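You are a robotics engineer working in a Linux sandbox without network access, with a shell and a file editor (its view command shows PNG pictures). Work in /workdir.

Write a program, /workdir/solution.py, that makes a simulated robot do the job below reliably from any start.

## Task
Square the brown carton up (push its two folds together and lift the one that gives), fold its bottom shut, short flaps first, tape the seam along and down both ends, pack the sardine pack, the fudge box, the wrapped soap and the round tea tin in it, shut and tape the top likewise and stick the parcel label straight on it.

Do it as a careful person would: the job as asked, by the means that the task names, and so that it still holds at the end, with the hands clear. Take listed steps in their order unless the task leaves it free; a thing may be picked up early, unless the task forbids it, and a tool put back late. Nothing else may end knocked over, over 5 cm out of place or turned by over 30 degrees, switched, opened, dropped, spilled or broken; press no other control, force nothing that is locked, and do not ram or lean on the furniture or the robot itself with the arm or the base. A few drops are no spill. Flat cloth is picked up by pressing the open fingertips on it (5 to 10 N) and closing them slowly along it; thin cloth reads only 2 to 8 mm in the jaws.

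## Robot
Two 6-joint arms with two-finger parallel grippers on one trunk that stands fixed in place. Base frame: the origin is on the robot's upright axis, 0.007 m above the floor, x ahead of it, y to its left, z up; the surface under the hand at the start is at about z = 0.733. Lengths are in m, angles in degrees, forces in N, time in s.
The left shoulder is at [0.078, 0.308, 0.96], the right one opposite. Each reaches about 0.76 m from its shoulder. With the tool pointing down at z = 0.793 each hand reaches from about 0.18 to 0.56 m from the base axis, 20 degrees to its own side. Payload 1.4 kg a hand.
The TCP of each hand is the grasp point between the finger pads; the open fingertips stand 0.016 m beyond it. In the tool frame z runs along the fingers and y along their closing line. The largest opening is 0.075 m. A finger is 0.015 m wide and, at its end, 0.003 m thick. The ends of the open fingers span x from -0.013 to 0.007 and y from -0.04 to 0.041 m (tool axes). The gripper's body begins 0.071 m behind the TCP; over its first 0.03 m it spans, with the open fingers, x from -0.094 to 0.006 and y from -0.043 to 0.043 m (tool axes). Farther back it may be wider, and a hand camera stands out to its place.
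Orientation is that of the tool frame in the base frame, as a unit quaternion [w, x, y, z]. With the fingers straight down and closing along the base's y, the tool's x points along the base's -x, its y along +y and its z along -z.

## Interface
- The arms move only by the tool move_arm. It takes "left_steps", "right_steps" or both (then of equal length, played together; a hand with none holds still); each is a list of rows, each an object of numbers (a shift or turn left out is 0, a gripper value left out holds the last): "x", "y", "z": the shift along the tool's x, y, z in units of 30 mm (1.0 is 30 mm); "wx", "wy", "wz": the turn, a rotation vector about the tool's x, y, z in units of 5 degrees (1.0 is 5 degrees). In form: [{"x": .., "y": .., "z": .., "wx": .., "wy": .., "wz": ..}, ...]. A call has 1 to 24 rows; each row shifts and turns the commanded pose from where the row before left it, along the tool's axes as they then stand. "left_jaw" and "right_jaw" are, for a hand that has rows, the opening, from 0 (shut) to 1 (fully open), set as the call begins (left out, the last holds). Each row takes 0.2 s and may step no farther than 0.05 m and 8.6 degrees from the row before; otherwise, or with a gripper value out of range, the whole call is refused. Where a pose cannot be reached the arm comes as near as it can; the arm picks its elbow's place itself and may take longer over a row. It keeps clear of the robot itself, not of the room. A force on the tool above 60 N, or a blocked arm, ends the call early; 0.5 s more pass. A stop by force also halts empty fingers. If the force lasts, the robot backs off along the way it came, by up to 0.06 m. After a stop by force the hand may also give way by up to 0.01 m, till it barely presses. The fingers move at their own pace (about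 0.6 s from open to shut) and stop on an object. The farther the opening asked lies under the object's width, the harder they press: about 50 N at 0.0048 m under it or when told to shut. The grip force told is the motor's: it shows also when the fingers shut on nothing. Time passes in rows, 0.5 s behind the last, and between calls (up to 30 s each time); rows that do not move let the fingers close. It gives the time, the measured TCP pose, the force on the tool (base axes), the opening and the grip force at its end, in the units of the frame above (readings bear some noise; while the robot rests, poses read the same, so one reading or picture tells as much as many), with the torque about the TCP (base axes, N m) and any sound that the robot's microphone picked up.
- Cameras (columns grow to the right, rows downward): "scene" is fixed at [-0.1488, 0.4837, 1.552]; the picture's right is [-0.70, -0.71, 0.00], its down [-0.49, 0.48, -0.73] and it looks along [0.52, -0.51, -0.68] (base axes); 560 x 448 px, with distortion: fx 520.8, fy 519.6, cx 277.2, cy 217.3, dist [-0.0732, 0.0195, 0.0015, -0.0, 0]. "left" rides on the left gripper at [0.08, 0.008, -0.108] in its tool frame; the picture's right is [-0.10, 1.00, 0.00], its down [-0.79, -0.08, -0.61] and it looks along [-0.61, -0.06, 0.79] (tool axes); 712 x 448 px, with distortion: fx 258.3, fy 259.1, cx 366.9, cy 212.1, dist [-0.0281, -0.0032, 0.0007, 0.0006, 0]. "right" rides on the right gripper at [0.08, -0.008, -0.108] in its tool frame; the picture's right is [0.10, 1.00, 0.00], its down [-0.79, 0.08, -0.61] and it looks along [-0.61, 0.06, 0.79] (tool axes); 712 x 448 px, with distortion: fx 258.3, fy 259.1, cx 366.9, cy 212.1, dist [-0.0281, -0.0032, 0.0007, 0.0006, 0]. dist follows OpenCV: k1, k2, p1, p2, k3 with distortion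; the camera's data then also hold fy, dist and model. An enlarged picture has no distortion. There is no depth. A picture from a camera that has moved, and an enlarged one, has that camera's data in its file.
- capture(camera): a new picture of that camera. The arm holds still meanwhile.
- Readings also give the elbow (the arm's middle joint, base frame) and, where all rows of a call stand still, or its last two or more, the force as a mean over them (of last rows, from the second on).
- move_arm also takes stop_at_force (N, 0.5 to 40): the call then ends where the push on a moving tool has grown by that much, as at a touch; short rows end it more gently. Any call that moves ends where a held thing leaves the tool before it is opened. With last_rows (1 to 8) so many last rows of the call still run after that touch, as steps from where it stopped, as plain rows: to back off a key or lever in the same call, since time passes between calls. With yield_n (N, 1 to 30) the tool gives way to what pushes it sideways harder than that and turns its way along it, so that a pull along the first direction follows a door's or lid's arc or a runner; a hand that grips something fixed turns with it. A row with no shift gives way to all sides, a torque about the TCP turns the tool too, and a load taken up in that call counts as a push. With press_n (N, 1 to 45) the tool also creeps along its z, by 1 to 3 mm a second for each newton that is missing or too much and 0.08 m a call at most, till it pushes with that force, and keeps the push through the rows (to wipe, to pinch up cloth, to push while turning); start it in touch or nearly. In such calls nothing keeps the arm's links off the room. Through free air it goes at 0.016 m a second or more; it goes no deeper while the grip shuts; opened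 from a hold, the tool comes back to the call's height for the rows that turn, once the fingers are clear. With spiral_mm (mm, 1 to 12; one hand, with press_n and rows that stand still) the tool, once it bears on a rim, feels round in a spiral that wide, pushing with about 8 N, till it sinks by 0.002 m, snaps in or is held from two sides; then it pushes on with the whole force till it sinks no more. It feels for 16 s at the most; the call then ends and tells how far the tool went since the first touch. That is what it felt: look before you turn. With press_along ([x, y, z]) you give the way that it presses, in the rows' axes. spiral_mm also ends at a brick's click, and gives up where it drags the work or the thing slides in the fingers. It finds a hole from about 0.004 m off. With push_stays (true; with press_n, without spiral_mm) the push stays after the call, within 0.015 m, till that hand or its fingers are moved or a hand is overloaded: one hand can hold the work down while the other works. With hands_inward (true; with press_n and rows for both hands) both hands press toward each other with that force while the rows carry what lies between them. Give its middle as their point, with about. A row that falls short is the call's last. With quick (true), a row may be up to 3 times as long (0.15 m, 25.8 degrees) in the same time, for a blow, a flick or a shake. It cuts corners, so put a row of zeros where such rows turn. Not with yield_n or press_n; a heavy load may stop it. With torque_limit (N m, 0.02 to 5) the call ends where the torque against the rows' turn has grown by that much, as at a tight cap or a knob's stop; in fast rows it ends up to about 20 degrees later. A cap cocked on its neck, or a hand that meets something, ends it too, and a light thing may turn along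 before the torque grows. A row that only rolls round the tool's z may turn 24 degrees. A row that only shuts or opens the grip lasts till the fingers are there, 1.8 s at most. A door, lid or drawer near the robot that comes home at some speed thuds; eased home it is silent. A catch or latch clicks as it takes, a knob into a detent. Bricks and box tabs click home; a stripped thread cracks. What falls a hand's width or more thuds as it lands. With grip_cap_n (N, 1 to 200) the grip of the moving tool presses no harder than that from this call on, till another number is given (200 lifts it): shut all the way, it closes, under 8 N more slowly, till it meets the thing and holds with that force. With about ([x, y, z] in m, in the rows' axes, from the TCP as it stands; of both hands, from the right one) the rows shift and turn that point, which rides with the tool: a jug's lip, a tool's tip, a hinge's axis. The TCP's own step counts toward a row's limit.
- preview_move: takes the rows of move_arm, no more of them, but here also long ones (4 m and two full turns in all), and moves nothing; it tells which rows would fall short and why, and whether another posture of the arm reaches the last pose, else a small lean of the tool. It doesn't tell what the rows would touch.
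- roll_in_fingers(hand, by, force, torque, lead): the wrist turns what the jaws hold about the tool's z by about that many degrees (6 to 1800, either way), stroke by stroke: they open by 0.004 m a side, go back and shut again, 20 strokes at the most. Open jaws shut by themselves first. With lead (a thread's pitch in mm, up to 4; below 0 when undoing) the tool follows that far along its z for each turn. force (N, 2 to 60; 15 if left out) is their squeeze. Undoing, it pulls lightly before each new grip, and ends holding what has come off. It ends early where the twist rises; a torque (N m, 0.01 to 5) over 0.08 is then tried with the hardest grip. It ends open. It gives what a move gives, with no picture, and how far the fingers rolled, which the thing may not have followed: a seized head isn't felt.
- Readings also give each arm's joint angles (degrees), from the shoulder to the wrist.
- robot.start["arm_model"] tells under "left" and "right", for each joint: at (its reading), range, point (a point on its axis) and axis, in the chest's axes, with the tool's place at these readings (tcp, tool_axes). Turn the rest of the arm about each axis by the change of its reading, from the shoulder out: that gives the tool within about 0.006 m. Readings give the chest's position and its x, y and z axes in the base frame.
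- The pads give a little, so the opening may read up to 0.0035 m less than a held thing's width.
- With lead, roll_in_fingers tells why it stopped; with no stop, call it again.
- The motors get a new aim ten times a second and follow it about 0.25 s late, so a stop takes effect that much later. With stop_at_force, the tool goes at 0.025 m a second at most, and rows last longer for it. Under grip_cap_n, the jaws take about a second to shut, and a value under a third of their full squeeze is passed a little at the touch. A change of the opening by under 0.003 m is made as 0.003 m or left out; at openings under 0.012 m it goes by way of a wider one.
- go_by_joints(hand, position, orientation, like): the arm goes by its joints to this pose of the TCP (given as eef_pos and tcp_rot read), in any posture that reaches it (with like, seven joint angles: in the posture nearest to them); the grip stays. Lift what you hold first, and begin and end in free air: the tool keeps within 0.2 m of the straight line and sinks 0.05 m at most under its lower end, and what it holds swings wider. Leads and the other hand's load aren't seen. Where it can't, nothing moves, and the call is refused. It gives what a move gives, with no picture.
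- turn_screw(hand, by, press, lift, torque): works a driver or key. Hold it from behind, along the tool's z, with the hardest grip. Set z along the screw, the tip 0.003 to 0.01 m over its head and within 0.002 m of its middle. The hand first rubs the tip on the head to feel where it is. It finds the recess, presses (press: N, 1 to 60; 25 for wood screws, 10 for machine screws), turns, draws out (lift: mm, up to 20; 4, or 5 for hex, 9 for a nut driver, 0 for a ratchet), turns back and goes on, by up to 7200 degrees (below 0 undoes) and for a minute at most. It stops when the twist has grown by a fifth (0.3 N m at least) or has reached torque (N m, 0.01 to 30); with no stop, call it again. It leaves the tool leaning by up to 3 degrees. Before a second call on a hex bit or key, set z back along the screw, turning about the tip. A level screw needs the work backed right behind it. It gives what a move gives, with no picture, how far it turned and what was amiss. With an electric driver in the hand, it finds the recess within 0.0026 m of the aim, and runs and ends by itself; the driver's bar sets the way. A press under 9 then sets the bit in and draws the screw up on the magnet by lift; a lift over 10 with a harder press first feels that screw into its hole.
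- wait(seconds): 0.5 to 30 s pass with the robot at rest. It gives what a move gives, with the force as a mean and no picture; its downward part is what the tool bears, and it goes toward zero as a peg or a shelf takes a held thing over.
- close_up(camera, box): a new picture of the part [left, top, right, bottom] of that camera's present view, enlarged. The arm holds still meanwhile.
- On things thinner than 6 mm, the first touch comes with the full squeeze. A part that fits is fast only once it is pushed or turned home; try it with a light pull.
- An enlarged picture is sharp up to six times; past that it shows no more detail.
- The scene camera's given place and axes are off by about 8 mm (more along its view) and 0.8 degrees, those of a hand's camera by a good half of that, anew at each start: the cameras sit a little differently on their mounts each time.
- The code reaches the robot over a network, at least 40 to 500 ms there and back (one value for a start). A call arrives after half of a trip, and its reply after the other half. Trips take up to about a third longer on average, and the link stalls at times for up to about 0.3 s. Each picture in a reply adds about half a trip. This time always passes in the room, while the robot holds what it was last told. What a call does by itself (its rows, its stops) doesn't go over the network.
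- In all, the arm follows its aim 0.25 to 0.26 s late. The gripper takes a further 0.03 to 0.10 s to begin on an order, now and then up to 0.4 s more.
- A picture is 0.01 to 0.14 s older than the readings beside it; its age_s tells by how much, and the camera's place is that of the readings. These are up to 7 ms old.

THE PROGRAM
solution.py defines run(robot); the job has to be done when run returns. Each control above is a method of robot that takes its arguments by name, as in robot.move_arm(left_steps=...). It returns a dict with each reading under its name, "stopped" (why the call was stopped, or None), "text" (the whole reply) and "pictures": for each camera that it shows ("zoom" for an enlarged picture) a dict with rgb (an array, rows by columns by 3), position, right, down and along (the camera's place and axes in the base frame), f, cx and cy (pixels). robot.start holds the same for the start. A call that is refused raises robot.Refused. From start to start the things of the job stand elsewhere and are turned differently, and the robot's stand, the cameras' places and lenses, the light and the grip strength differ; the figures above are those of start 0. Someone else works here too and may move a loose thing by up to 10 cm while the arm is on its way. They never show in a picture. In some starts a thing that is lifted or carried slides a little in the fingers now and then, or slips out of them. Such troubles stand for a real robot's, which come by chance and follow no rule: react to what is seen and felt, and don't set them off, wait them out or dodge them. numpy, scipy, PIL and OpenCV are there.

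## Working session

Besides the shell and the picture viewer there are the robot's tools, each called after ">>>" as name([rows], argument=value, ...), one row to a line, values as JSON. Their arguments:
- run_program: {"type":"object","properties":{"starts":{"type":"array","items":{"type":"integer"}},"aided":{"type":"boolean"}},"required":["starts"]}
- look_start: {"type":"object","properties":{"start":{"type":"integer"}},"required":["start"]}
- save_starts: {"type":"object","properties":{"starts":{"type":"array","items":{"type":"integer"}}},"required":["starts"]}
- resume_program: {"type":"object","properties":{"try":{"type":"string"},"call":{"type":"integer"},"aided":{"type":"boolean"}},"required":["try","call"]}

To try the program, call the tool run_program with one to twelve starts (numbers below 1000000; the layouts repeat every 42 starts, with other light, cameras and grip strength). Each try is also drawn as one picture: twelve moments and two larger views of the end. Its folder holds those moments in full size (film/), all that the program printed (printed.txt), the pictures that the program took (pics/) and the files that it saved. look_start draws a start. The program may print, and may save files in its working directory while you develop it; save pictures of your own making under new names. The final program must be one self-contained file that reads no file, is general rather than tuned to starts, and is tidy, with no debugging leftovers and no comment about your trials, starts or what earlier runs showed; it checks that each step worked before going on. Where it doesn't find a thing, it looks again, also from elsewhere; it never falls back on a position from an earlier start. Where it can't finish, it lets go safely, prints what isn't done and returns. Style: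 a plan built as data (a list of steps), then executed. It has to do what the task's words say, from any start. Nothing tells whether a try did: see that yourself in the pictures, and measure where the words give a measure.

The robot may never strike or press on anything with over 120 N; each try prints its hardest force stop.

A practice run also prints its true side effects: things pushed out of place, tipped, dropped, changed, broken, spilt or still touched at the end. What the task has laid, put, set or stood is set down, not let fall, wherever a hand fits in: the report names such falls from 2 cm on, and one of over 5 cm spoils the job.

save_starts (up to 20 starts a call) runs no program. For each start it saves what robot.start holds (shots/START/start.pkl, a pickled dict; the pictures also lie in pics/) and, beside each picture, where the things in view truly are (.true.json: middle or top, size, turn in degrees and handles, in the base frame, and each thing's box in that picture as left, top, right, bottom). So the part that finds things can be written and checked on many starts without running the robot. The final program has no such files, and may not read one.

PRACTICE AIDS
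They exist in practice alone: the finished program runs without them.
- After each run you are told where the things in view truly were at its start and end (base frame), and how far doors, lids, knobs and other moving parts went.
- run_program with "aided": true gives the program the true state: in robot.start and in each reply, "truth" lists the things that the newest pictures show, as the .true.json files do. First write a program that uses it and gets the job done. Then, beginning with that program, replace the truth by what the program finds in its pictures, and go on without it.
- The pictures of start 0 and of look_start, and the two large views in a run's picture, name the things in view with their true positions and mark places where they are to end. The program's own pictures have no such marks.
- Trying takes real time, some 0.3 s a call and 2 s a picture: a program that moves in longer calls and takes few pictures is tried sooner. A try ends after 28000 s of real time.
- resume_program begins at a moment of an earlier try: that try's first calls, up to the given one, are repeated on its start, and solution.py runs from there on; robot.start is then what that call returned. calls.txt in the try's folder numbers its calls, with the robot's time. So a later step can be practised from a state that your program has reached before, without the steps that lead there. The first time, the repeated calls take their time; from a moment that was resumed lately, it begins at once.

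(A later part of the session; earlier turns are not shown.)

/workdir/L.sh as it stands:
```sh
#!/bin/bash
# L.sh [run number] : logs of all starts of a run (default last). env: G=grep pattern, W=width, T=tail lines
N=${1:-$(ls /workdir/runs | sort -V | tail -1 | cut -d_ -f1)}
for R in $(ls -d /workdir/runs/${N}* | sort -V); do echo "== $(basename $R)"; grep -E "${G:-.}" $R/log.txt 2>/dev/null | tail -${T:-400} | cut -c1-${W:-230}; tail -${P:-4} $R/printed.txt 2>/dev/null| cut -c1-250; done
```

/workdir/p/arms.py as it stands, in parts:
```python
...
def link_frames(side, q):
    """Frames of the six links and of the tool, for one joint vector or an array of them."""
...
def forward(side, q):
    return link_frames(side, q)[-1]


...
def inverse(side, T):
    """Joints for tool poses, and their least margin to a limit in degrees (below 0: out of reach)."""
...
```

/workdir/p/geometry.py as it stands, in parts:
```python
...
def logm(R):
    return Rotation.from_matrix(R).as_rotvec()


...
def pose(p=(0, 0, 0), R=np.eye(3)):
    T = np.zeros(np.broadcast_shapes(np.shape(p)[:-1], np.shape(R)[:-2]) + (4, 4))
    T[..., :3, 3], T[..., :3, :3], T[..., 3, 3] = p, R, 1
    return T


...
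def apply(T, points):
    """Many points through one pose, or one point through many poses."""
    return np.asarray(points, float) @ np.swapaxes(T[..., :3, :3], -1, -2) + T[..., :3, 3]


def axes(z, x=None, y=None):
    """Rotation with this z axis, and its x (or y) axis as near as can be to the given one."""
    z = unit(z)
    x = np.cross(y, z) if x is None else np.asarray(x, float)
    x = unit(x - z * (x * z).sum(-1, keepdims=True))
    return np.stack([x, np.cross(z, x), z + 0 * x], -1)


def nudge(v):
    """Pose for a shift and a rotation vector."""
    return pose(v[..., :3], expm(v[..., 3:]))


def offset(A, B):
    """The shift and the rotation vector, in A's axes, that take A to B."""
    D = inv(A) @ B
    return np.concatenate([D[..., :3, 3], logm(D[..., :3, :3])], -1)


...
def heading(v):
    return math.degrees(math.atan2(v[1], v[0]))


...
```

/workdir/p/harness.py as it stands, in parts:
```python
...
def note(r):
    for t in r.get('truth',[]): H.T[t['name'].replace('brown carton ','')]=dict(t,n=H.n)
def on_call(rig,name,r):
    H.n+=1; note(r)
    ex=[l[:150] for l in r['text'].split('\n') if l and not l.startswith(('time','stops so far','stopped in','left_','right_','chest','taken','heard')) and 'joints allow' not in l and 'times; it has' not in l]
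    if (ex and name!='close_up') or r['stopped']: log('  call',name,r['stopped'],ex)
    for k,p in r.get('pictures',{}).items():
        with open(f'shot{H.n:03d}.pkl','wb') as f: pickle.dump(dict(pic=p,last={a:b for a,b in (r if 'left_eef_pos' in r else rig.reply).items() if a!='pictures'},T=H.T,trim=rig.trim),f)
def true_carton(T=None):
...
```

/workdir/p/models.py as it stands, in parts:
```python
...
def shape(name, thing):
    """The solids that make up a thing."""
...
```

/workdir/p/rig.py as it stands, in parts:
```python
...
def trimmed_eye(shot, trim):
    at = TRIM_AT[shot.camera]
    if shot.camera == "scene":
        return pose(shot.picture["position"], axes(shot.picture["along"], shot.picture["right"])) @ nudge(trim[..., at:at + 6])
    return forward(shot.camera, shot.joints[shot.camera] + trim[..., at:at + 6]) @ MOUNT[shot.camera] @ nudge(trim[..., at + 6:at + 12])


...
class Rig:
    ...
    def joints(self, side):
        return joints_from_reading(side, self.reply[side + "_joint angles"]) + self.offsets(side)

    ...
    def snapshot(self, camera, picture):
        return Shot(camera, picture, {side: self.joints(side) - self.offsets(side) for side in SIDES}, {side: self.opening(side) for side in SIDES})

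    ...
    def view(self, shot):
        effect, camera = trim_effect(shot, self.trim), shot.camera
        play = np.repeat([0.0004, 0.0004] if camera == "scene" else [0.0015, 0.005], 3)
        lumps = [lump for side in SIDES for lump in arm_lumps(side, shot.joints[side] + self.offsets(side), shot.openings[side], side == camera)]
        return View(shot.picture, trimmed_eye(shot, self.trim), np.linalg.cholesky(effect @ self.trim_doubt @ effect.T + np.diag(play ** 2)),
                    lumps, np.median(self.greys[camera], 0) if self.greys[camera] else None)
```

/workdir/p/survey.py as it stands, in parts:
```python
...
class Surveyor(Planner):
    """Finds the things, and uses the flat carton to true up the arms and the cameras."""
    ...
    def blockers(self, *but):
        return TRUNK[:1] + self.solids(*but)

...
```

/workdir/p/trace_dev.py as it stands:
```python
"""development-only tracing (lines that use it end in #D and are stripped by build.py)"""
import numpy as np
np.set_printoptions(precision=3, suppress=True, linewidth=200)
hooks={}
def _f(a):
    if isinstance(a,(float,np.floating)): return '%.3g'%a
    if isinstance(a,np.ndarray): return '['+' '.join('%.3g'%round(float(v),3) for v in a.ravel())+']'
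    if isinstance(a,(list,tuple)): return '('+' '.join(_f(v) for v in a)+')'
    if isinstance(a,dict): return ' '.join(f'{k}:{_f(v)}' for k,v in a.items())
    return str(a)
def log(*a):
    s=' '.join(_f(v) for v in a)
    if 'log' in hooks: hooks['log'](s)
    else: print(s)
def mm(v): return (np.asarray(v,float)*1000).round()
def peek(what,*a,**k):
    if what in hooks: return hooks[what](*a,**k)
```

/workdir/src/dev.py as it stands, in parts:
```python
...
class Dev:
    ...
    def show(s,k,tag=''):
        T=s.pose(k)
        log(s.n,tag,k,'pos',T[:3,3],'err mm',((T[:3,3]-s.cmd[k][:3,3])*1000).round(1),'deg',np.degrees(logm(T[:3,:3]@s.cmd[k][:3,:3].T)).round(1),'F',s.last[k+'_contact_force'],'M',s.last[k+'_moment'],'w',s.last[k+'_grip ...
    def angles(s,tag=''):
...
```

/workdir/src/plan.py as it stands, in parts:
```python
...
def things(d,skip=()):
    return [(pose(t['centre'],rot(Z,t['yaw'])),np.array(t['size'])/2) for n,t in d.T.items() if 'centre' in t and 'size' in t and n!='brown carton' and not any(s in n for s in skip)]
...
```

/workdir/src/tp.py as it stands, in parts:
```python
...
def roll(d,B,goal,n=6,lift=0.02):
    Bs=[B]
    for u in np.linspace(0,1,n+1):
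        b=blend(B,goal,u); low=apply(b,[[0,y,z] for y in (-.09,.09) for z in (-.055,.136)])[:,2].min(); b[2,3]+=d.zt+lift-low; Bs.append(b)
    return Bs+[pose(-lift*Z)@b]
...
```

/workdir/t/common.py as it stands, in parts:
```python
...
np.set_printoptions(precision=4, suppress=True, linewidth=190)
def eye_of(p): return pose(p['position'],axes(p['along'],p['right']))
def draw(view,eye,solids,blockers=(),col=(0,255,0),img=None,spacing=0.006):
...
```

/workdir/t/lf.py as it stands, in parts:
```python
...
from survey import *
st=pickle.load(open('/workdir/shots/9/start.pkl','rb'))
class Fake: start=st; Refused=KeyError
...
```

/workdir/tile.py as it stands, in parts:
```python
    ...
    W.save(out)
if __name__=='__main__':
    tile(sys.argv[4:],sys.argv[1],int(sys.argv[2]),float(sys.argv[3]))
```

```bash
cd /workdir; P=0 ./L.sh
```

```text
== 046_start0
0 begin 04:20:44
5   seen carton 0.78/0.78 343 [372 -208 87] yaw 88 roll 90 pitch 0 c 2 top [-0 0 -0 -0] bot [-0 -0 0 -0] ERR [-11 -10 5] 0.2 [0 -0 0 -0 -0 -0 -0 0 -0]
5   seen leaflet 0.43/0.54 107 [564 -263 -8] 6
45 trim [-19 2 8 21 -5 -22 -1 1 -5 7 6 3 -28 0 1 82 -1 43 0 -3 5 3 -3 2 -16 7 -9 8 14 22] table 735 chi [2 7 1 0 4 2 2 1 8 4 10 3 7 3 5 3 2 7 9 7 0 1] 22
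45   seen feeder 0.67/0.67 598 [500 45 74] -14 ERR [-13 -10 -1] -0.8 []
45   seen tape gun 0.69/0.69 2349 [611 -676 28] 16 ERR [-25 -12 1] -0.7 []
45   seen sardine pack 0.64/0.64 410 [240 121 13] 81 ERR [-11 -8 1] -0.5 [-0.04]
45   seen fudge box 0.78/0.78 936 [247 -19 19] 65 ERR [-14 -6 1] -1.8 [-0]
45   seen wrapped soap 0.61/0.61 362 [402 93 12] 100 ERR [-12 -8 -0] -0.7 [-0.01]
45   seen tea tin 0.69/0.73 457 [379 -4 19] 164 ERR [-13 -9 2] -0 [-0.11]
45 STEP 1  | sim 80 wall 95 cpu 25
== 046_start5
0 begin 04:20:44
6   seen carton 0.81/0.81 394 [552 -244 90] yaw 72 roll 90 pitch 0 c 2 top [-0 0 -0 0] bot [-0 0 0 -0] ERR [-7 -10 -4] -0.8 [0 -0 0 -0 0 -0 0 0 -0]
6   seen leaflet 0.79/0.79 106 [664 -391 -4] -15
46 trim [-20 7 3 5 11 -59 1 2 -7 -6 3 -5 -8 11 -4 55 -24 1 -1 1 -0 4 4 4 -1 5 -11 4 4 9] table 744 chi [2 2 0 0 4 4 3 7 2 1 4 6 1 6 7 5 4 4 3 5 0 2] 22
46   seen feeder 0.64/0.64 1048 [679 -43 75] -18 ERR [-10 -9 -2] -0.6 []
46   seen tape gun 0.51/0.51 1083 [498 -733 29] 8 ERR [-16 -6 -2] -0.8 []
46   seen sardine pack 0.73/0.73 389 [441 186 15] 138 ERR [-5 -4 -2] -1.1 [-0.02]
46   seen fudge box 0.68/0.74 685 [435 24 19] -16 ERR [-8 -5 -1] -1.5 [-0.03]
46   seen wrapped soap 0.79/0.79 263 [568 85 14] 36 ERR [-8 -6 -2] -0 [-0.01]
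46   seen tea tin 0.58/0.69 594 [567 -62 21] 0 ERR [-9 -7 -1] -0 [-0.07]
46 STEP 1  | sim 82 wall 95 cpu 25
== 046_start9
0 begin 04:20:44
6   seen carton 0.82/0.82 476 [436 -26 89] yaw 82 roll 90 pitch 0 c 2 top [0 -0 0 0] bot [-0 0 0 -0] ERR [-6 -4 -0] -0.2 [0 0 -0 0 0 -0 0 0 -0]
6   seen leaflet 0.53/0.83 118 [633 -152 -6] 0
45 trim [-1 2 6 21 2 -52 -3 3 -4 -4 -1 -5 -13 1 4 28 1 -15 -4 5 3 2 -2 -1 4 6 -15 7 5 19] table 740 chi [4 5 0 0 6 3 4 9 3 4 6 1 4 4 5 2 2 1 4 4 0 2] 22
45   seen feeder 0.70/0.70 1023 [576 161 74] 34 ERR [-4 -6 -1] -0.4 []
45   seen tape gun 0.54/0.54 1602 [690 -507 28] 27 ERR [-9 -3 -0] 0.1 []
45   seen sardine pack 0.69/0.69 1004 [341 220 14] 5 ERR [-2 -2 0] -0.6 [-0.02]
45   seen fudge box 0.43/0.60 406 [321 344 18] 24 ERR [1 3 -2] -1.5 [0.02]
45   seen wrapped soap 0.72/0.72 489 [436 252 14] 90 ERR [-2 -4 -1] -1 [-0.01]
45   seen tea tin 0.57/0.70 195 [519 306 20] 164 ERR [-0 -2 -0] -0 [-0.1]
45 STEP 1  | sim 82 wall 95 cpu 24
```

```bash
cd /workdir; cat > t/cal3.py <<'E'
from common import *
from survey import *
import harness
st=pickle.load(open('/workdir/shots/9/start.pkl','rb'))
class Fake: start=st; Refused=KeyError
out={}
for R in sorted(sum([glob.glob(f'/workdir/runs/{a}_start*') for a in sys.argv[1:]],[])):
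    j=Surveyor(Fake()); d,_,_,T=pickle.load(open(R+'/ck01.pkl','rb')); j.__dict__.update(d); c=harness.true_carton(T); B=c.pose
    c=c._replace(pose=pose(B[:3,3],rot(Z,heading(B[:3,0]))@rot(X,90))); c.pose[2,3]=T['brown carton']['centre'][2]+.087
    M=[]; D0=c.pose@inv(j.things['carton'].pose)
    for f in sorted(glob.glob(R+'/shot*.pkl')):
        D=pickle.load(open(f,'rb')); j.reply=D['last']; p=D['pic']
        cam=min(SIDES,key=lambda k:np.linalg.norm(np.array(p['position'])-j.reply[k+'_eef_pos']))
        if p['position'][2]>1.5 and p['position'][0]<0: cam='scene'
        shot=j.snapshot(cam,p); v=j.view(shot); v.doubt=np.diag(np.repeat([.01,.02],3)); S=shape('carton',j.things['carton'])
        r=fit([v],lambda _:S,[0],[1],j.blockers('carton'),spans=(20,12,6,4))
        if r.match>.55: M.append(dict(cam=cam,q=shot.joints.get(cam),eye=D0@r.eyes[0],info=r.grasp[0],nom=trimmed_eye(shot,np.zeros(30)),given=eye_of(p),n=r.count,match=r.match,force=j.reply.get(cam+'_contact_force'),moment=j.reply.get(cam+'_moment'),f=f))
    out[R.split('/')[-1]]=dict(M=M,trim=j.trim,carton=c.pose,est=j.things['carton'].pose)
    for m in M:
        e=m['eye']@inv(m['nom'])
        if R.endswith('t0'): print(m['cam'][0],np.degrees(m['q']).round() if m['q'] is not None else '',mm(m['eye'][:3,3]-m['nom'][:3,3]),mm(logm(e[:3,:3])),m['n'],round(m['match'],2),'sd',mm(np.sqrt(np.diag(np.linalg.inv(m['info']+np.eye(6))))),'given',mm(offset(m['nom'],m['given'])))
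pickle.dump(out,open('cal3.pkl','wb'))
E
cd t; python3 cal3.py 046
```

```text
l [-42.   7.  -7.  62.  -7.  53.] [ 2. 11. -4.] [14. 31. 29.] 135 0.79 sd [ 7.  3.  2.  6. 10. 10.] given [-0.  0. -1.  2. -2. -3.]
r [ -37.    0.   19.   73.   36. -100.] [  5.  15. -13.] [ 75.  83. -31.] 96 0.82 sd [5. 3. 2. 7. 9. 9.] given [-2.  1. -0. -2.  5. -9.]
s  [10. 19. -0.] [ -1. -11.  -9.] 97 0.79 sd [14. 20. 17. 17. 11.  9.] given [0. 0. 0. 0. 0. 0.]
s  [10. 17. -2.] [ -1. -10.  -7.] 106 0.87 sd [ 8. 12. 10. 10.  6.  5.] given [0. 0. 0. 0. 0. 0.]
l [-44.  41. -21.  42. -31. 107.] [ 1. 13. -5.] [16. 20. 24.] 127 0.82 sd [3. 4. 1. 9. 6. 5.] given [ 1.  0. -0. -3. -3.  5.]
l [-66.  53. -38.  49.   3. 100.] [ 5. 11. -3.] [22.  8. 23.] 89 0.87 sd [ 3.  4.  2. 12.  7.  5.] given [-0.  2. -2. 12. -3. -4.]
l [-78.  47. -36.  57.  26.  -7.] [ 0.  9. -2.] [25. 11. 30.] 118 0.88 sd [4. 3. 2. 6. 9. 6.] given [-1.  0. -1.  3.  3. -8.]
l [-77.  42. -26.  48.  23. -88.] [ 2.  5. -1.] [28. 27. 19.] 91 0.91 sd [ 3.  7.  6. 15.  7.  5.] given [-1.  1. -0.  4.  4. -8.]
l [-56.  19.  26.   1. -12. -82.] [5. 6. 3.] [17. 39.  2.] 126 0.88 sd [3. 2. 1. 6. 7. 4.] given [ -1.   1.  -1.   8. -14.  -7.]
l [-22.  43.  -6.  41. -63. -68.] [11.  7.  0.] [ 9. 59. -3.] 142 0.8 sd [3. 3. 1. 7. 8. 6.] given [-0.  0. -2. 13.  3. -6.]
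l [ -26.   48.  -27.   58.  -56. -102.] [11. 10. -7.] [ 8. 56. 20.] 140 0.83 sd [ 5.  3.  2.  6. 11.  4.] given [-1.  0.  0.  1. 12. -9.]
l [-73.  -0.  44.  -4.  19.  86.] [ 7. 10. -6.] [ 9. 15. 14.] 135 0.83 sd [4. 4. 3. 8. 7. 7.] given [ 2.  0. -1.  2. -0.  6.]
r [ -42.   -3.   27.   69.   30. -107.] [  8.  10. -13.] [ 81.  87. -33.] 102 0.79 sd [ 3.  5.  1. 10.  7.  8.] given [-2. -0. -1.  7.  2. -4.]
r [ -4.  29.  -5.  78.   7. -61.] [2. 3. 0.] [ -3.  84. -57.] 103 0.84 sd [ 5.  3.  1.  7. 11.  8.] given [ 1.  1. -1. 10. -6. 13.]
r [ 33.  33.   2.  79. -25. -97.] [  8. -10.   0.] [-53.  23. -37.] 115 0.86 sd [ 3.  3.  1.  9. 10.  5.] given [-1.  1. -1.  2.  3. -0.]
r [ 62.   4.  36.  67. -42. -77.] [19. -9. -3.] [-58.   7. -43.] 135 0.84 sd [ 3.  4.  2. 11.  7.  4.] given [-0.  1. -0.  3. -2.  6.]
r [ 16.  -4.  36.  50. -16.  90.] [15. -6. -6.] [ -6.  70. -52.] 89 0.89 sd [ 5.  3.  1.  8. 12.  9.] given [ 0.  1. -0.  2. -4. 11.]
r [ 16.  19.   9.  70. -15. 104.] [ 12. -10.  -6.] [-25.  70. -54.] 81 0.94 sd [ 6.  2.  1.  6. 14. 10.] given [ -2.   1.   0.   0. -13.  -3.]
r [-55.  16.  22.  77.  39.  79.] [23. -5. -9.] [108.  70. -36.] 138 0.85 sd [4. 3. 2. 8. 9. 4.] given [-1.  1. -1.  5.  3.  3.]
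r [-56.  14.  24.  76.  40.  43.] [28. -3. -0.] [106.  77. -26.] 133 0.82 sd [4. 3. 2. 7. 9. 3.] given [-2.  1. -0.  1.  4. -2.]
s  [10. 16. -2.] [ -1. -10.  -7.] 105 0.87 sd [ 9. 12. 11. 10.  7.  6.] given [0. 0. 0. 0. 0. 0.]
l [-41.   6.  -7.  64.  -8.  52.] [ 1.  9. -3.] [14. 29. 21.] 133 0.8 sd [ 7.  3.  2.  6. 10. 10.] given [-0. -0. -0.  2. -2. -4.]
```

```bash
cd /workdir; cat > t/cal4.py <<'E'
from common import *
from survey import *
D=pickle.load(open('cal3.pkl','rb'))
def grav(k,q):
    F=link_frames(k,q); ms=[(1,[0,0,.13],1.0),(2,[.12,0,.05],.8),(3,[.05,0,.04],.45),(6,[-.04,0,-.12],.9)]
    t=np.zeros(6)
    for l,p,m in ms:
        P=apply(F[l],p)
        for i in range(min(l+1,6)): t[i]+=F[i][:3,JOINT_AXES[i]]@np.cross(P-F[i][:3,3],-9.8*m*Z)
    return t
def run(src,gs=0,bs=0,ds=0,show=0):
    tot=[];n=0
    for name,d in D.items():
        for k in SIDES:
            M=[m for m in d['M'] if m['cam']==k]
            Q=[m['q'] if src=='joints' else inverse(k,m['given']@inv(MOUNT[k]))[0] for m in M]; G=[grav(k,q) for q in Q]
            dirs=np.tanh(np.diff([Q[0]]+Q,axis=0)/.05)
            S=[np.linalg.inv(np.linalg.cholesky(np.linalg.inv(m['info']+np.eye(6))*.25+np.diag(np.repeat([.001,.003],3)**2))) for m in M]
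            def res(v): return np.array([s@offset(forward(k,q+v[:6]+gs*v[12:18]*g/STIFFNESS+bs*v[18:24]*np.tanh(g/.1)+ds*v[24:30]*w)@MOUNT[k]@nudge(v[6:12]),m['eye']) for s,q,g,m,w in zip(S,Q,G,M,dirs)])
            so=least_squares(lambda v:np.r_[v[:12]/TRIM_SPREAD[:12],v[12:],res(v).ravel()],np.zeros(30)); v=so.x
            ev=so.cost+.5*np.linalg.slogdet(so.jac.T@so.jac)[1]+np.log(TRIM_SPREAD[:12]).sum(); tot.append(ev)
            if show: print(name,k,mm(v[:12]),'unaided',mm(d['trim'][TRIM_AT[k]:][:6]),(gs*v[12:18]).round(2) if gs else '',mm(bs*v[18:24]) if bs else '',mm(ds*v[24:]) if ds else '')
    print(src,gs,bs,ds,np.round(tot),round(sum(tot)))
run('joints',show=1);run('given');run('joints',.3,show=1);run('joints',0,.01,show=1);run('joints',0,0,.01,show=1);run('joints',.3,.01,.01)
E
cd t; python3 cal4.py
```

```text
046_start0 left [ 15.   6.   9.  15.  -6. -11.  -1.   2.  -4.   8.   6.   4.] unaided [-19.   2.   8.  21.  -5. -22.]   
046_start0 right [  -1.   43. -113.  145.    0.   49.   -1.  -15.   21.    6.   -3.    3.] unaided [-28.   0.   1.  82.  -1.  43.]   
046_start5 left [ -0.  12.  -7.   9.   9. -55.   0.   2.  -7.  -5.   4.  -3.] unaided [-20.   7.   3.   5.  11. -59.]   
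046_start5 right [ 11.  24. -50.  79. -23.   6.  -1.  -5.   6.   4.   3.   3.] unaided [ -8.  11.  -4.  55. -24.   1.]   
046_start9 left [ 11.   6.   5.  17.   2. -50.  -4.   3.  -5.  -2.  -1.  -4.] unaided [ -1.   2.   6.  21.   2. -52.]   
046_start9 right [ -6.   8. -23.  42.  -0. -17.  -4.   2.   8.   5.  -4.  -3.] unaided [-13.   1.   4.  28.   1. -15.]   
joints 0 0 0 [ 81. 339.  78. 152.  83.  93.] 827
given 0 0 0 [ 68. 383.  70. 160.  62. 100.] 844
046_start0 left [17.  3.  6. 29. -8. -9. -1.  2. -3. 10.  6.  4.] unaided [-19.   2.   8.  21.  -5. -22.] [ 0.   -0.02  0.13 -0.23  0.14  0.06]  
046_start0 right [ -1.  90. -33. 132.  -1.  48.  -0. -14.  19.   5.  -3.   3.] unaided [-28.   0.   1.  82.  -1.  43.] [ 0.   -0.7  -1.32  0.06 -0.49 -0.12]  
046_start5 left [ -1.  14.   0.  10.  10. -55.   0.   2.  -8.  -7.   4.  -4.] unaided [-20.   7.   3.   5.  11. -59.] [-0.    0.02 -0.19  0.01 -0.18 -0.04]  
046_start5 right [ 12.  42. -10.  72. -25.   6.  -1.  -4.   6.   2.   5.   5.] unaided [ -8.  11.  -4.  55. -24.   1.] [-0.   -0.18 -0.67  0.03 -0.26  0.19]  
046_start9 left [ 10.  -2. -12.  14.   4. -52.  -4.   4.  -5.  -4.   1.  -3.] unaided [ -1.   2.   6.  21.   2. -52.] [-0.    0.09  0.36 -0.03 -0.2  -0.15]  
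046_start9 right [ -5.  28.  -9.  37.  -2. -17.  -4.   3.   8.   4.  -2.  -1.] unaided [-13.   1.   4.  28.   1. -15.] [-0.   -0.24 -0.2  -0.04 -0.19  0.08]  
joints 0.3 0 0 [ 77. 224.  80. 123.  75.  81.] 661
046_start0 left [ 15.   3.   6.  13.  -7. -10.  -1.   1.  -4.   9.   6.   4.] unaided [-19.   2.   8.  21.  -5. -22.]  [-0.  2.  4.  1.  1.  1.] 
046_start0 right [ -0.  24. -56. 127.  -1.  49.  -0. -13.  18.   6.  -4.   3.] unaided [-28.   0.   1.  82.  -1.  43.]  [  0.  17. -39.   1. -12.  -5.] 
046_start5 left [ -1.  10.  -7.   9.  10. -55.   0.   2.  -8.  -6.   4.  -3.] unaided [-20.   7.   3.   5.  11. -59.]  [ 0.  7. -5.  1. -4. -2.] 
046_start5 right [ 12.  14. -27.  77. -24.   5.  -1.  -5.   6.   3.   5.   5.] unaided [ -8.  11.  -4.  55. -24.   1.]  [ -0.  10. -18.  -6.  -6.  11.] 
046_start9 left [ 10.   5.   3.  11.   3. -51.  -4.   4.  -5.  -3.  -0.  -4.] unaided [ -1.   2.   6.  21.   2. -52.]  [-0.  4.  2.  4. -5. -4.] 
046_start9 right [ -5.   5. -13.  38.  -1. -16.  -4.   3.   7.   5.  -4.  -3.] unaided [-13.   1.   4.  28.   1. -15.]  [ 0.  4. -9.  1. -4.  9.] 
joints 0 0.01 0 [ 84. 296.  77. 140.  79.  93.] 769
046_start0 left [16.  7.  8. 16. -8. -9. -1.  2. -4.  7.  7.  5.] unaided [-19.   2.   8.  21.  -5. -22.]   [-2.  1. -1.  1.  2.  2.]
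046_start0 right [  -2.   47. -113.  141.    2.   46.   -1.  -14.   21.    1.   -2.    4.] unaided [-28.   0.   1.  82.  -1.  43.]   [ -4. -18.  -0.   2.   9.   4.]
046_start5 left [ -0.  13.  -7.  10.   9. -55.   0.   2.  -7.  -7.   3.  -4.] unaided [-20.   7.   3.   5.  11. -59.]   [-1. -0. -1.  0.  2.  1.]
046_start5 right [ 12.  28. -50.  76. -23.   5.  -1.  -6.   4.   3.   3.   4.] unaided [ -8.  11.  -4.  55. -24.   1.]   [-6.  2.  4.  1.  3. -1.]
046_start9 left [ 11.   8.   4.  15.   3. -51.  -4.   4.  -6.  -2.  -1.  -4.] unaided [ -1.   2.   6.  21.   2. -52.]   [-1. -0. -1.  1.  4.  2.]
046_start9 right [ -4.  12. -23.  39.  -2. -14.  -4.   2.   7.   7.  -3.  -2.] unaided [-13.   1.   4.  28.   1. -15.]   [-4. -5. -1.  0.  3.  2.]
joints 0 0 0.01 [ 82. 242.  88. 145.  85.  85.] 727
joints 0.3 0.01 0.01 [ 82. 178.  90. 116.  79.  80.] 627
```

```bash
cd /workdir; cat > t/cal5.py <<'E'
from common import *
from survey import *
D=pickle.load(open('cal3.pkl','rb'))
exec(open('cal4.py').read().split("def run")[0].split("'rb'))")[1])
def run(tag,model,sp,src='joints',show=0):
    tot=[]
    for name,d in D.items():
        for k in SIDES:
            M=[m for m in d['M'] if m['cam']==k]
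            Q=[m['q'] if src=='joints' else inverse(k,m['given']@inv(MOUNT[k]))[0] for m in M]; G=[grav(k,q) for q in Q]
            S=[np.linalg.inv(np.linalg.cholesky(np.linalg.inv(m['info']+np.eye(6))*.25+np.diag(np.repeat([.001,.003],3)**2))) for m in M]
            SP=np.r_[TRIM_SPREAD[6:12],sp]
            def raw(v): v=v*SP; return [offset(model(k,q,g,v[6:])@MOUNT[k]@nudge(v[:6]),m['eye']) for q,g,m in zip(Q,G,M)]
            so=least_squares(lambda v:np.r_[v,np.ravel([s@r for s,r in zip(S,raw(v))])],np.zeros(len(SP))); v=so.x*SP
            tot.append(so.cost+.5*np.linalg.slogdet(so.jac.T@so.jac)[1])
            if show: print('  ',name,k,mm(v[:6]),mm(v[6:]),'rms',(np.std(raw(so.x),0)*1000).round(1))
            if show>1:
                for q,g,m in zip(Q,G,M):
                    T=m['eye']@inv(MOUNT[k]@nudge(v[:6])); N=forward(k,q); A=rot(Z,np.degrees(q[0])); print('       ',np.degrees(q).round(),g.round(1)[1:],mm((T-N)[:3,3]@A),mm(logm(T[:3,:3]@N[:3,:3].T)@A))
    print(tag,src,np.round(tot),round(sum(tot)))
def split(k,q,g,v): return pose(forward(k,q+v[6:12])[:3,3],forward(k,q+v[:6])[:3,:3])
def lam(k,q,g,v): return pose(forward(k,q+v[:6]*(.5+v[6]))[:3,3],forward(k,q+v[:6])[:3,:3])
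def base(k,q,g,v): return pose(v[6:9])@forward(k,q+v[:6])
def base6(k,q,g,v): return pose(SHOULDER[k])@nudge(v[6:12])@pose(-SHOULDER[k])@forward(k,q+v[:6])
J=[.012]*3+[.04]*3
if __name__=='__main__':
  for src in ('joints','given'):
    run('wide',lambda k,q,g,v:forward(k,q+v),[.02,.05,.1,.15,.04,.04],src)
    run('split',split,J+[.012]*6,src); run('lam',lam,J+[.5],src); run('base',base,J+[.015]*3,src,1); run('base6',base6,J+[.015]*3+[.01]*3,src)
E
cd t; python3 cal5.py
```

```text
wide joints [ 87. 271.  82. 143.  88.  96.] 766
split joints [ 72. 178.  80. 103.  86.  82.] 601
lam joints [ 80. 327.  79. 129.  84.  92.] 791
   046_start0 left [-1.  1. -3. 10.  5.  3.] [  2.   7.  -4.  24.  -4. -21.   6.   6.  -2.] rms [1.3 2.2 1.6 4.2 4.2 5.4]
   046_start0 right [-1. -1.  4.  5. -3.  2.] [ 5. -0.  1. 87.  3. 54. 23. -4. -4.] rms [ 2.   3.3  2.  10.4  6.8  6.3]
   046_start5 left [ 1.  3. -9. -5.  2. -3.] [ -8.   7.  -3.  12.  12. -62.   5.   1.  -2.] rms [2.  2.  1.  5.2 4.8 6.5]
   046_start5 right [-1.  2. -2.  4.  4.  4.] [  7.  15.  -3.  52. -24.   2.  13.   1.   2.] rms [1.5 1.7 1.3 8.  5.1 4.7]
   046_start9 left [-3.  2. -4. -4. -3. -4.] [  3.  13.   3.  13.   2. -59.   2.   5.   4.] rms [2.2 1.9 1.2 6.2 6.2 4.5]
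   046_start9 right [-4.  7.  2.  4. -3. -1.] [  3.  -4.   0.  36.   2. -10.   9.  -1.  -4.] rms [1.9 1.4 1.6 7.2 4.3 4.5]
base joints [69. 90. 77. 78. 81. 65.] 460
base6 joints [70. 72. 68. 78. 76. 62.] 426
wide given [ 73. 316.  74. 153.  67. 104.] 787
split given [ 67. 191.  73. 108.  66.  87.] 592
lam given [ 69. 203.  72. 128.  63.  97.] 632
   046_start0 left [-1.  3. -4.  6.  7.  5.] [  5.   3.  -0.  27.  -4. -17.   6.   3.  -5.] rms [1.6 2.  1.3 4.9 4.6 4.4]
   046_start0 right [ 1. -1.  2.  1. -3.  1.] [ 8. -0. 11. 79.  4. 55. 24. -4. -4.] rms [ 2.6  3.2  2.  10.9  7.7  6.3]
   046_start5 left [  1.   4. -10. -10.   0.  -4.] [-10.   7.  -5.  18.  14. -62.   7.   0.  -4.] rms [2.1 1.7 1.1 2.5 5.9 4.5]
   046_start5 right [-1.  2. -4.  4.  3.  2.] [  6.  10.   6.  51. -23.   0.  15.   1.  -0.] rms [1.5 1.9 1.1 5.7 4.3 3.4]
   046_start9 left [-3.  3. -5. -3. -0. -2.] [  2.   9.   4.  17.   4. -58.   3.   3.  -0.] rms [1.4 1.8 1.3 3.4 3.9 4.2]
   046_start9 right [-2.  7.  1.  6. -4. -2.] [ 5. -7.  9. 31.  2. -7. 11. -1. -5.] rms [2.2 1.4 1.2 4.1 6.4 5. ]
base given [59. 90. 65. 61. 62. 59.] 396
base6 given [61. 62. 62. 63. 64. 59.] 371
```

```bash
cd /workdir; cat > t/cal6.py <<'E'
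from cal5 import *
def mk(x,y,z,tilt=0):
    QR={k:inverse(k,pose([x,y*SIGN[k],z],rot(Y,-tilt)@axes(-Z,-X)))[0] for k in SIDES}; P={k:forward(k,QR[k])[:3,3] for k in SIDES}
    def f(k,q,g,v): return pose(P[k])@nudge(v[6:12])@pose(-forward(k,QR[k]+v[:6])[:3,3])@forward(k,q+v[:6]+(v[12:18]*g/STIFFNESS+v[18:24]*np.tanh(g/.1) if len(v)>12 else 0))
    return f
for ref in ((.35,.3,.8),(.35,.15,.8),(.4,0,.8),(.3,.3,.95),(.4,.3,.85,30)):
    run(str(ref),mk(*ref),J+[.002]*3+[.01]*3,'given',ref==(.35,.3,.8))
f=mk(.35,.3,.8)
run('e4',f,J+[.004]*3+[.01]*3,'given'); run('r0',f,J+[.003]*3+[.001]*3,'given');run('r20',f,J+[.003]*3+[.02]*3,'given')
run('g',f,J+[.003]*3+[.001]*3+[.2]*6+[1e-5]*6,'given');run('b',f,J+[.003]*3+[.001]*3+[1e-5]*6+[.006]*6,'given',1);run('all',f,J+[.003]*3+[.01]*3+[.1]*6+[.004]*6,'given')
E
cd t; python3 cal6.py
```

```text
   046_start0 left [-1.  3. -4.  6.  6.  7.] [  3.   1.   1.  26.  -4. -19.  -1.   3.  -4.   2.   3.   2.] rms [1.5 2.1 1.4 5.  4.7 4.3]
   046_start0 right [ 1. -1.  3. -0. -2.  2.] [ -0.   8.  11.  77.  -4.  44.   1.   1.  -1.  11. -13.  -0.] rms [2.2 1.3 1.3 5.2 6.7 4.8]
   046_start5 left [  1.   3.  -8. -10.   1.  -6.] [ -6.  16.  -5.  14.  12. -64.   4.  -2.  -3.  -1.  -8.  -4.] rms [1.7 1.8 1.1 2.  4.9 4. ]
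   046_start5 right [-1.  2. -4.  3.  4.  2.] [  4.  12.   4.  53. -24.   0.  -1.  -1.  -1.   0.  -3.   3.] rms [1.4 2.  1.1 5.3 3.6 3.9]
   046_start9 left [-3.  3. -5. -4. -1. -2.] [ -1.  11.   3.  18.   2. -64.  -2.   1.  -2.   1.  -6.  -0.] rms [1.6 1.6 1.5 2.4 4.2 4.6]
   046_start9 right [-2.  6.  1.  5. -3. -1.] [  2.  -4.   6.  33.  -1. -11.   0.   1.  -3.   5.  -2.   1.] rms [1.9 1.3 1.1 3.2 5.7 5.2]
(0.35, 0.3, 0.8) given [59. 56. 62. 57. 59. 55.] 348
(0.35, 0.15, 0.8) given [62. 64. 62. 63. 61. 55.] 367
(0.4, 0, 0.8) given [65. 76. 62. 69. 64. 56.] 392
(0.3, 0.3, 0.95) given [58. 56. 62. 57. 59. 55.] 346
(0.4, 0.3, 0.85, 30) given [64. 70. 64. 65. 61. 60.] 383
e4 given [58. 57. 61. 58. 60. 55.] 349
r0 given [56. 78. 62. 56. 59. 55.] 365
r20 given [60. 57. 62. 59. 61. 56.] 356
g given [58. 76. 64. 57. 55. 55.] 365
   046_start0 left [-1.  2. -4.  6.  7.  6.] [  6.  -1.   1.  25.  -4. -17.  -0.   3.  -3.  -0.   0.   0.  -0.   0.   0.   0.   0.   0.  -0.   3.   2.   0.   3.   5.] rms [1.5 2.  1.4 4.6 4.5 4.1]
   046_start0 right [ 1. -0.  2.  2. -3.  1.] [ 6.  1. 15. 70.  2. 52.  1.  1. -1.  3. -1.  0.  0. -0. -0. -0. -0. -0. -0.  1.  3.  2. -3. -0.] rms [2.3 2.5 1.7 8.2 7.5 5.7]
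   046_start5 left [  1.   3.  -9. -10.   1.  -5.] [-10.   8.  -5.  19.  14. -62.   2.  -2.  -3.  -0.  -1.  -0.  -0.   0.  -0.   0.   0.  -0.  -0.   4.  -3.  -2.  -0.   6.] rms [2.2 1.6 1.1 2.3 5.5 4.4]
   046_start5 right [-1.  2. -4.  4.  3.  2.] [  7.   9.   8.  43. -24.   1.   0.  -1.  -0.   0.  -0.   0.   0.   0.   0.  -0.  -0.   0.  -0.   2.   2.   4.  -1.   5.] rms [1.4 1.9 1.  5.9 3.4 2.5]
   046_start9 left [-3.  3. -5. -4. -1. -2.] [  0.   9.   2.   7.   4. -61.  -1.   2.  -1.   0.  -0.   0.  -0.   0.   0.   0.  -0.   0.   0.   4.   2.   7.  -2.   3.] rms [1.6 1.7 1.  3.2 3.3 3.2]
   046_start9 right [-3.  7.  1.  6. -4. -2.] [ 6. -7.  8. 28.  1. -7.  1.  1. -3.  1. -0.  0.  0. -0.  0.  0. -0.  0. -0.  1.  1.  3. -2.  5.] rms [2.1 1.3 1.1 3.5 5.6 4.8]
b given [56. 78. 63. 54. 55. 55.] 361
all given [58. 57. 60. 56. 56. 54.] 340
```

```bash
cd /workdir
python3 - <<'E'
import sys,pickle,glob; sys.path.insert(0,'p')
from rig import *
for f in sorted(glob.glob('shots/*/start.pkl'))[:6]:
    s=pickle.load(open(f,'rb'))
    for k in SIDES:
        T=pose(s[k+'_eef_pos'],Rotation.from_quat(np.roll(s[k+'_tcp_rot'],-1)).as_matrix()); p=s['pictures'][k]
        print(f,k,mm(offset(MOUNT[k],inv(T)@pose(p['position'],axes(p['along'],p['right'])))),s[k+'_tcp_rot'],p['along'],s['chest position'])
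E
grep -n "forward(\|inverse(\|jacobian(\|link_frames(\|arm_balls(\|arm_lumps(" p/planner.py p/survey.py | wc -l
```

```text
shots/0/start.pkl left [ 0.  0. -0.  1. -1.  0.] [-0.008, -0.008, 1.0, 0.0] [ 0.597 -0.051 -0.8  ] [0.0, 0.0001, 0.9599]
shots/0/start.pkl right [-1.  0. -0.  2. -2.  4.] [0.002, -0.001, 1.0, 0.006] [ 0.611  0.069 -0.788] [0.0, 0.0001, 0.9599]
shots/1/start.pkl left [ 0.  0. -1.  0. -1. -0.] [-0.01, -0.008, 1.0, 0.003] [ 0.595 -0.046 -0.803] [-0.0001, 0.0, 0.96]
shots/1/start.pkl right [-1.  0. -0.  0.  0.  3.] [-0.003, -0.005, 1.0, 0.005] [ 0.605  0.074 -0.793] [-0.0001, 0.0, 0.96]
shots/10/start.pkl left [-0. -0. -1.  1. -1. -2.] [-0.005, -0.006, 1.0, 0.004] [ 0.602 -0.047 -0.797] [0.0001, 0.0, 0.9602]
shots/10/start.pkl right [-1.  1. -0.  2. -1.  3.] [-0.004, -0.005, 1.0, 0.006] [ 0.601  0.074 -0.795] [0.0001, 0.0, 0.9602]
shots/11/start.pkl left [ 0.  1. -0.  1. -2. -1.] [-0.003, 0.005, 1.0, -0.006] [ 0.604 -0.077 -0.793] [-0.0, 0.0, 0.9599]
shots/11/start.pkl right [-1.  1. -0.  1. -1.  3.] [-0.006, -0.008, 1.0, 0.005] [ 0.599  0.076 -0.797] [-0.0, 0.0, 0.9599]
shots/12/start.pkl left [-0.  0. -1.  1.  1. -1.] [-0.009, -0.007, 1.0, 0.004] [ 0.596 -0.044 -0.802] [-0.0001, -0.0001, 0.9602]
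shots/12/start.pkl right [-1.  1. -0.  0. -1.  2.] [-0.002, -0.003, 1.0, 0.004] [ 0.607  0.069 -0.792] [-0.0001, -0.0001, 0.9602]
shots/13/start.pkl left [ 0.  0. -1.  1. -1. -1.] [0.007, -0.009, 1.0, 0.003] [ 0.621 -0.045 -0.783] [-0.0, 0.0001, 0.96]
shots/13/start.pkl right [-1.  1. -0.  0.  1.  2.] [-0.001, -0.003, 1.0, 0.005] [ 0.608  0.072 -0.791] [-0.0, 0.0001, 0.96]
11
```

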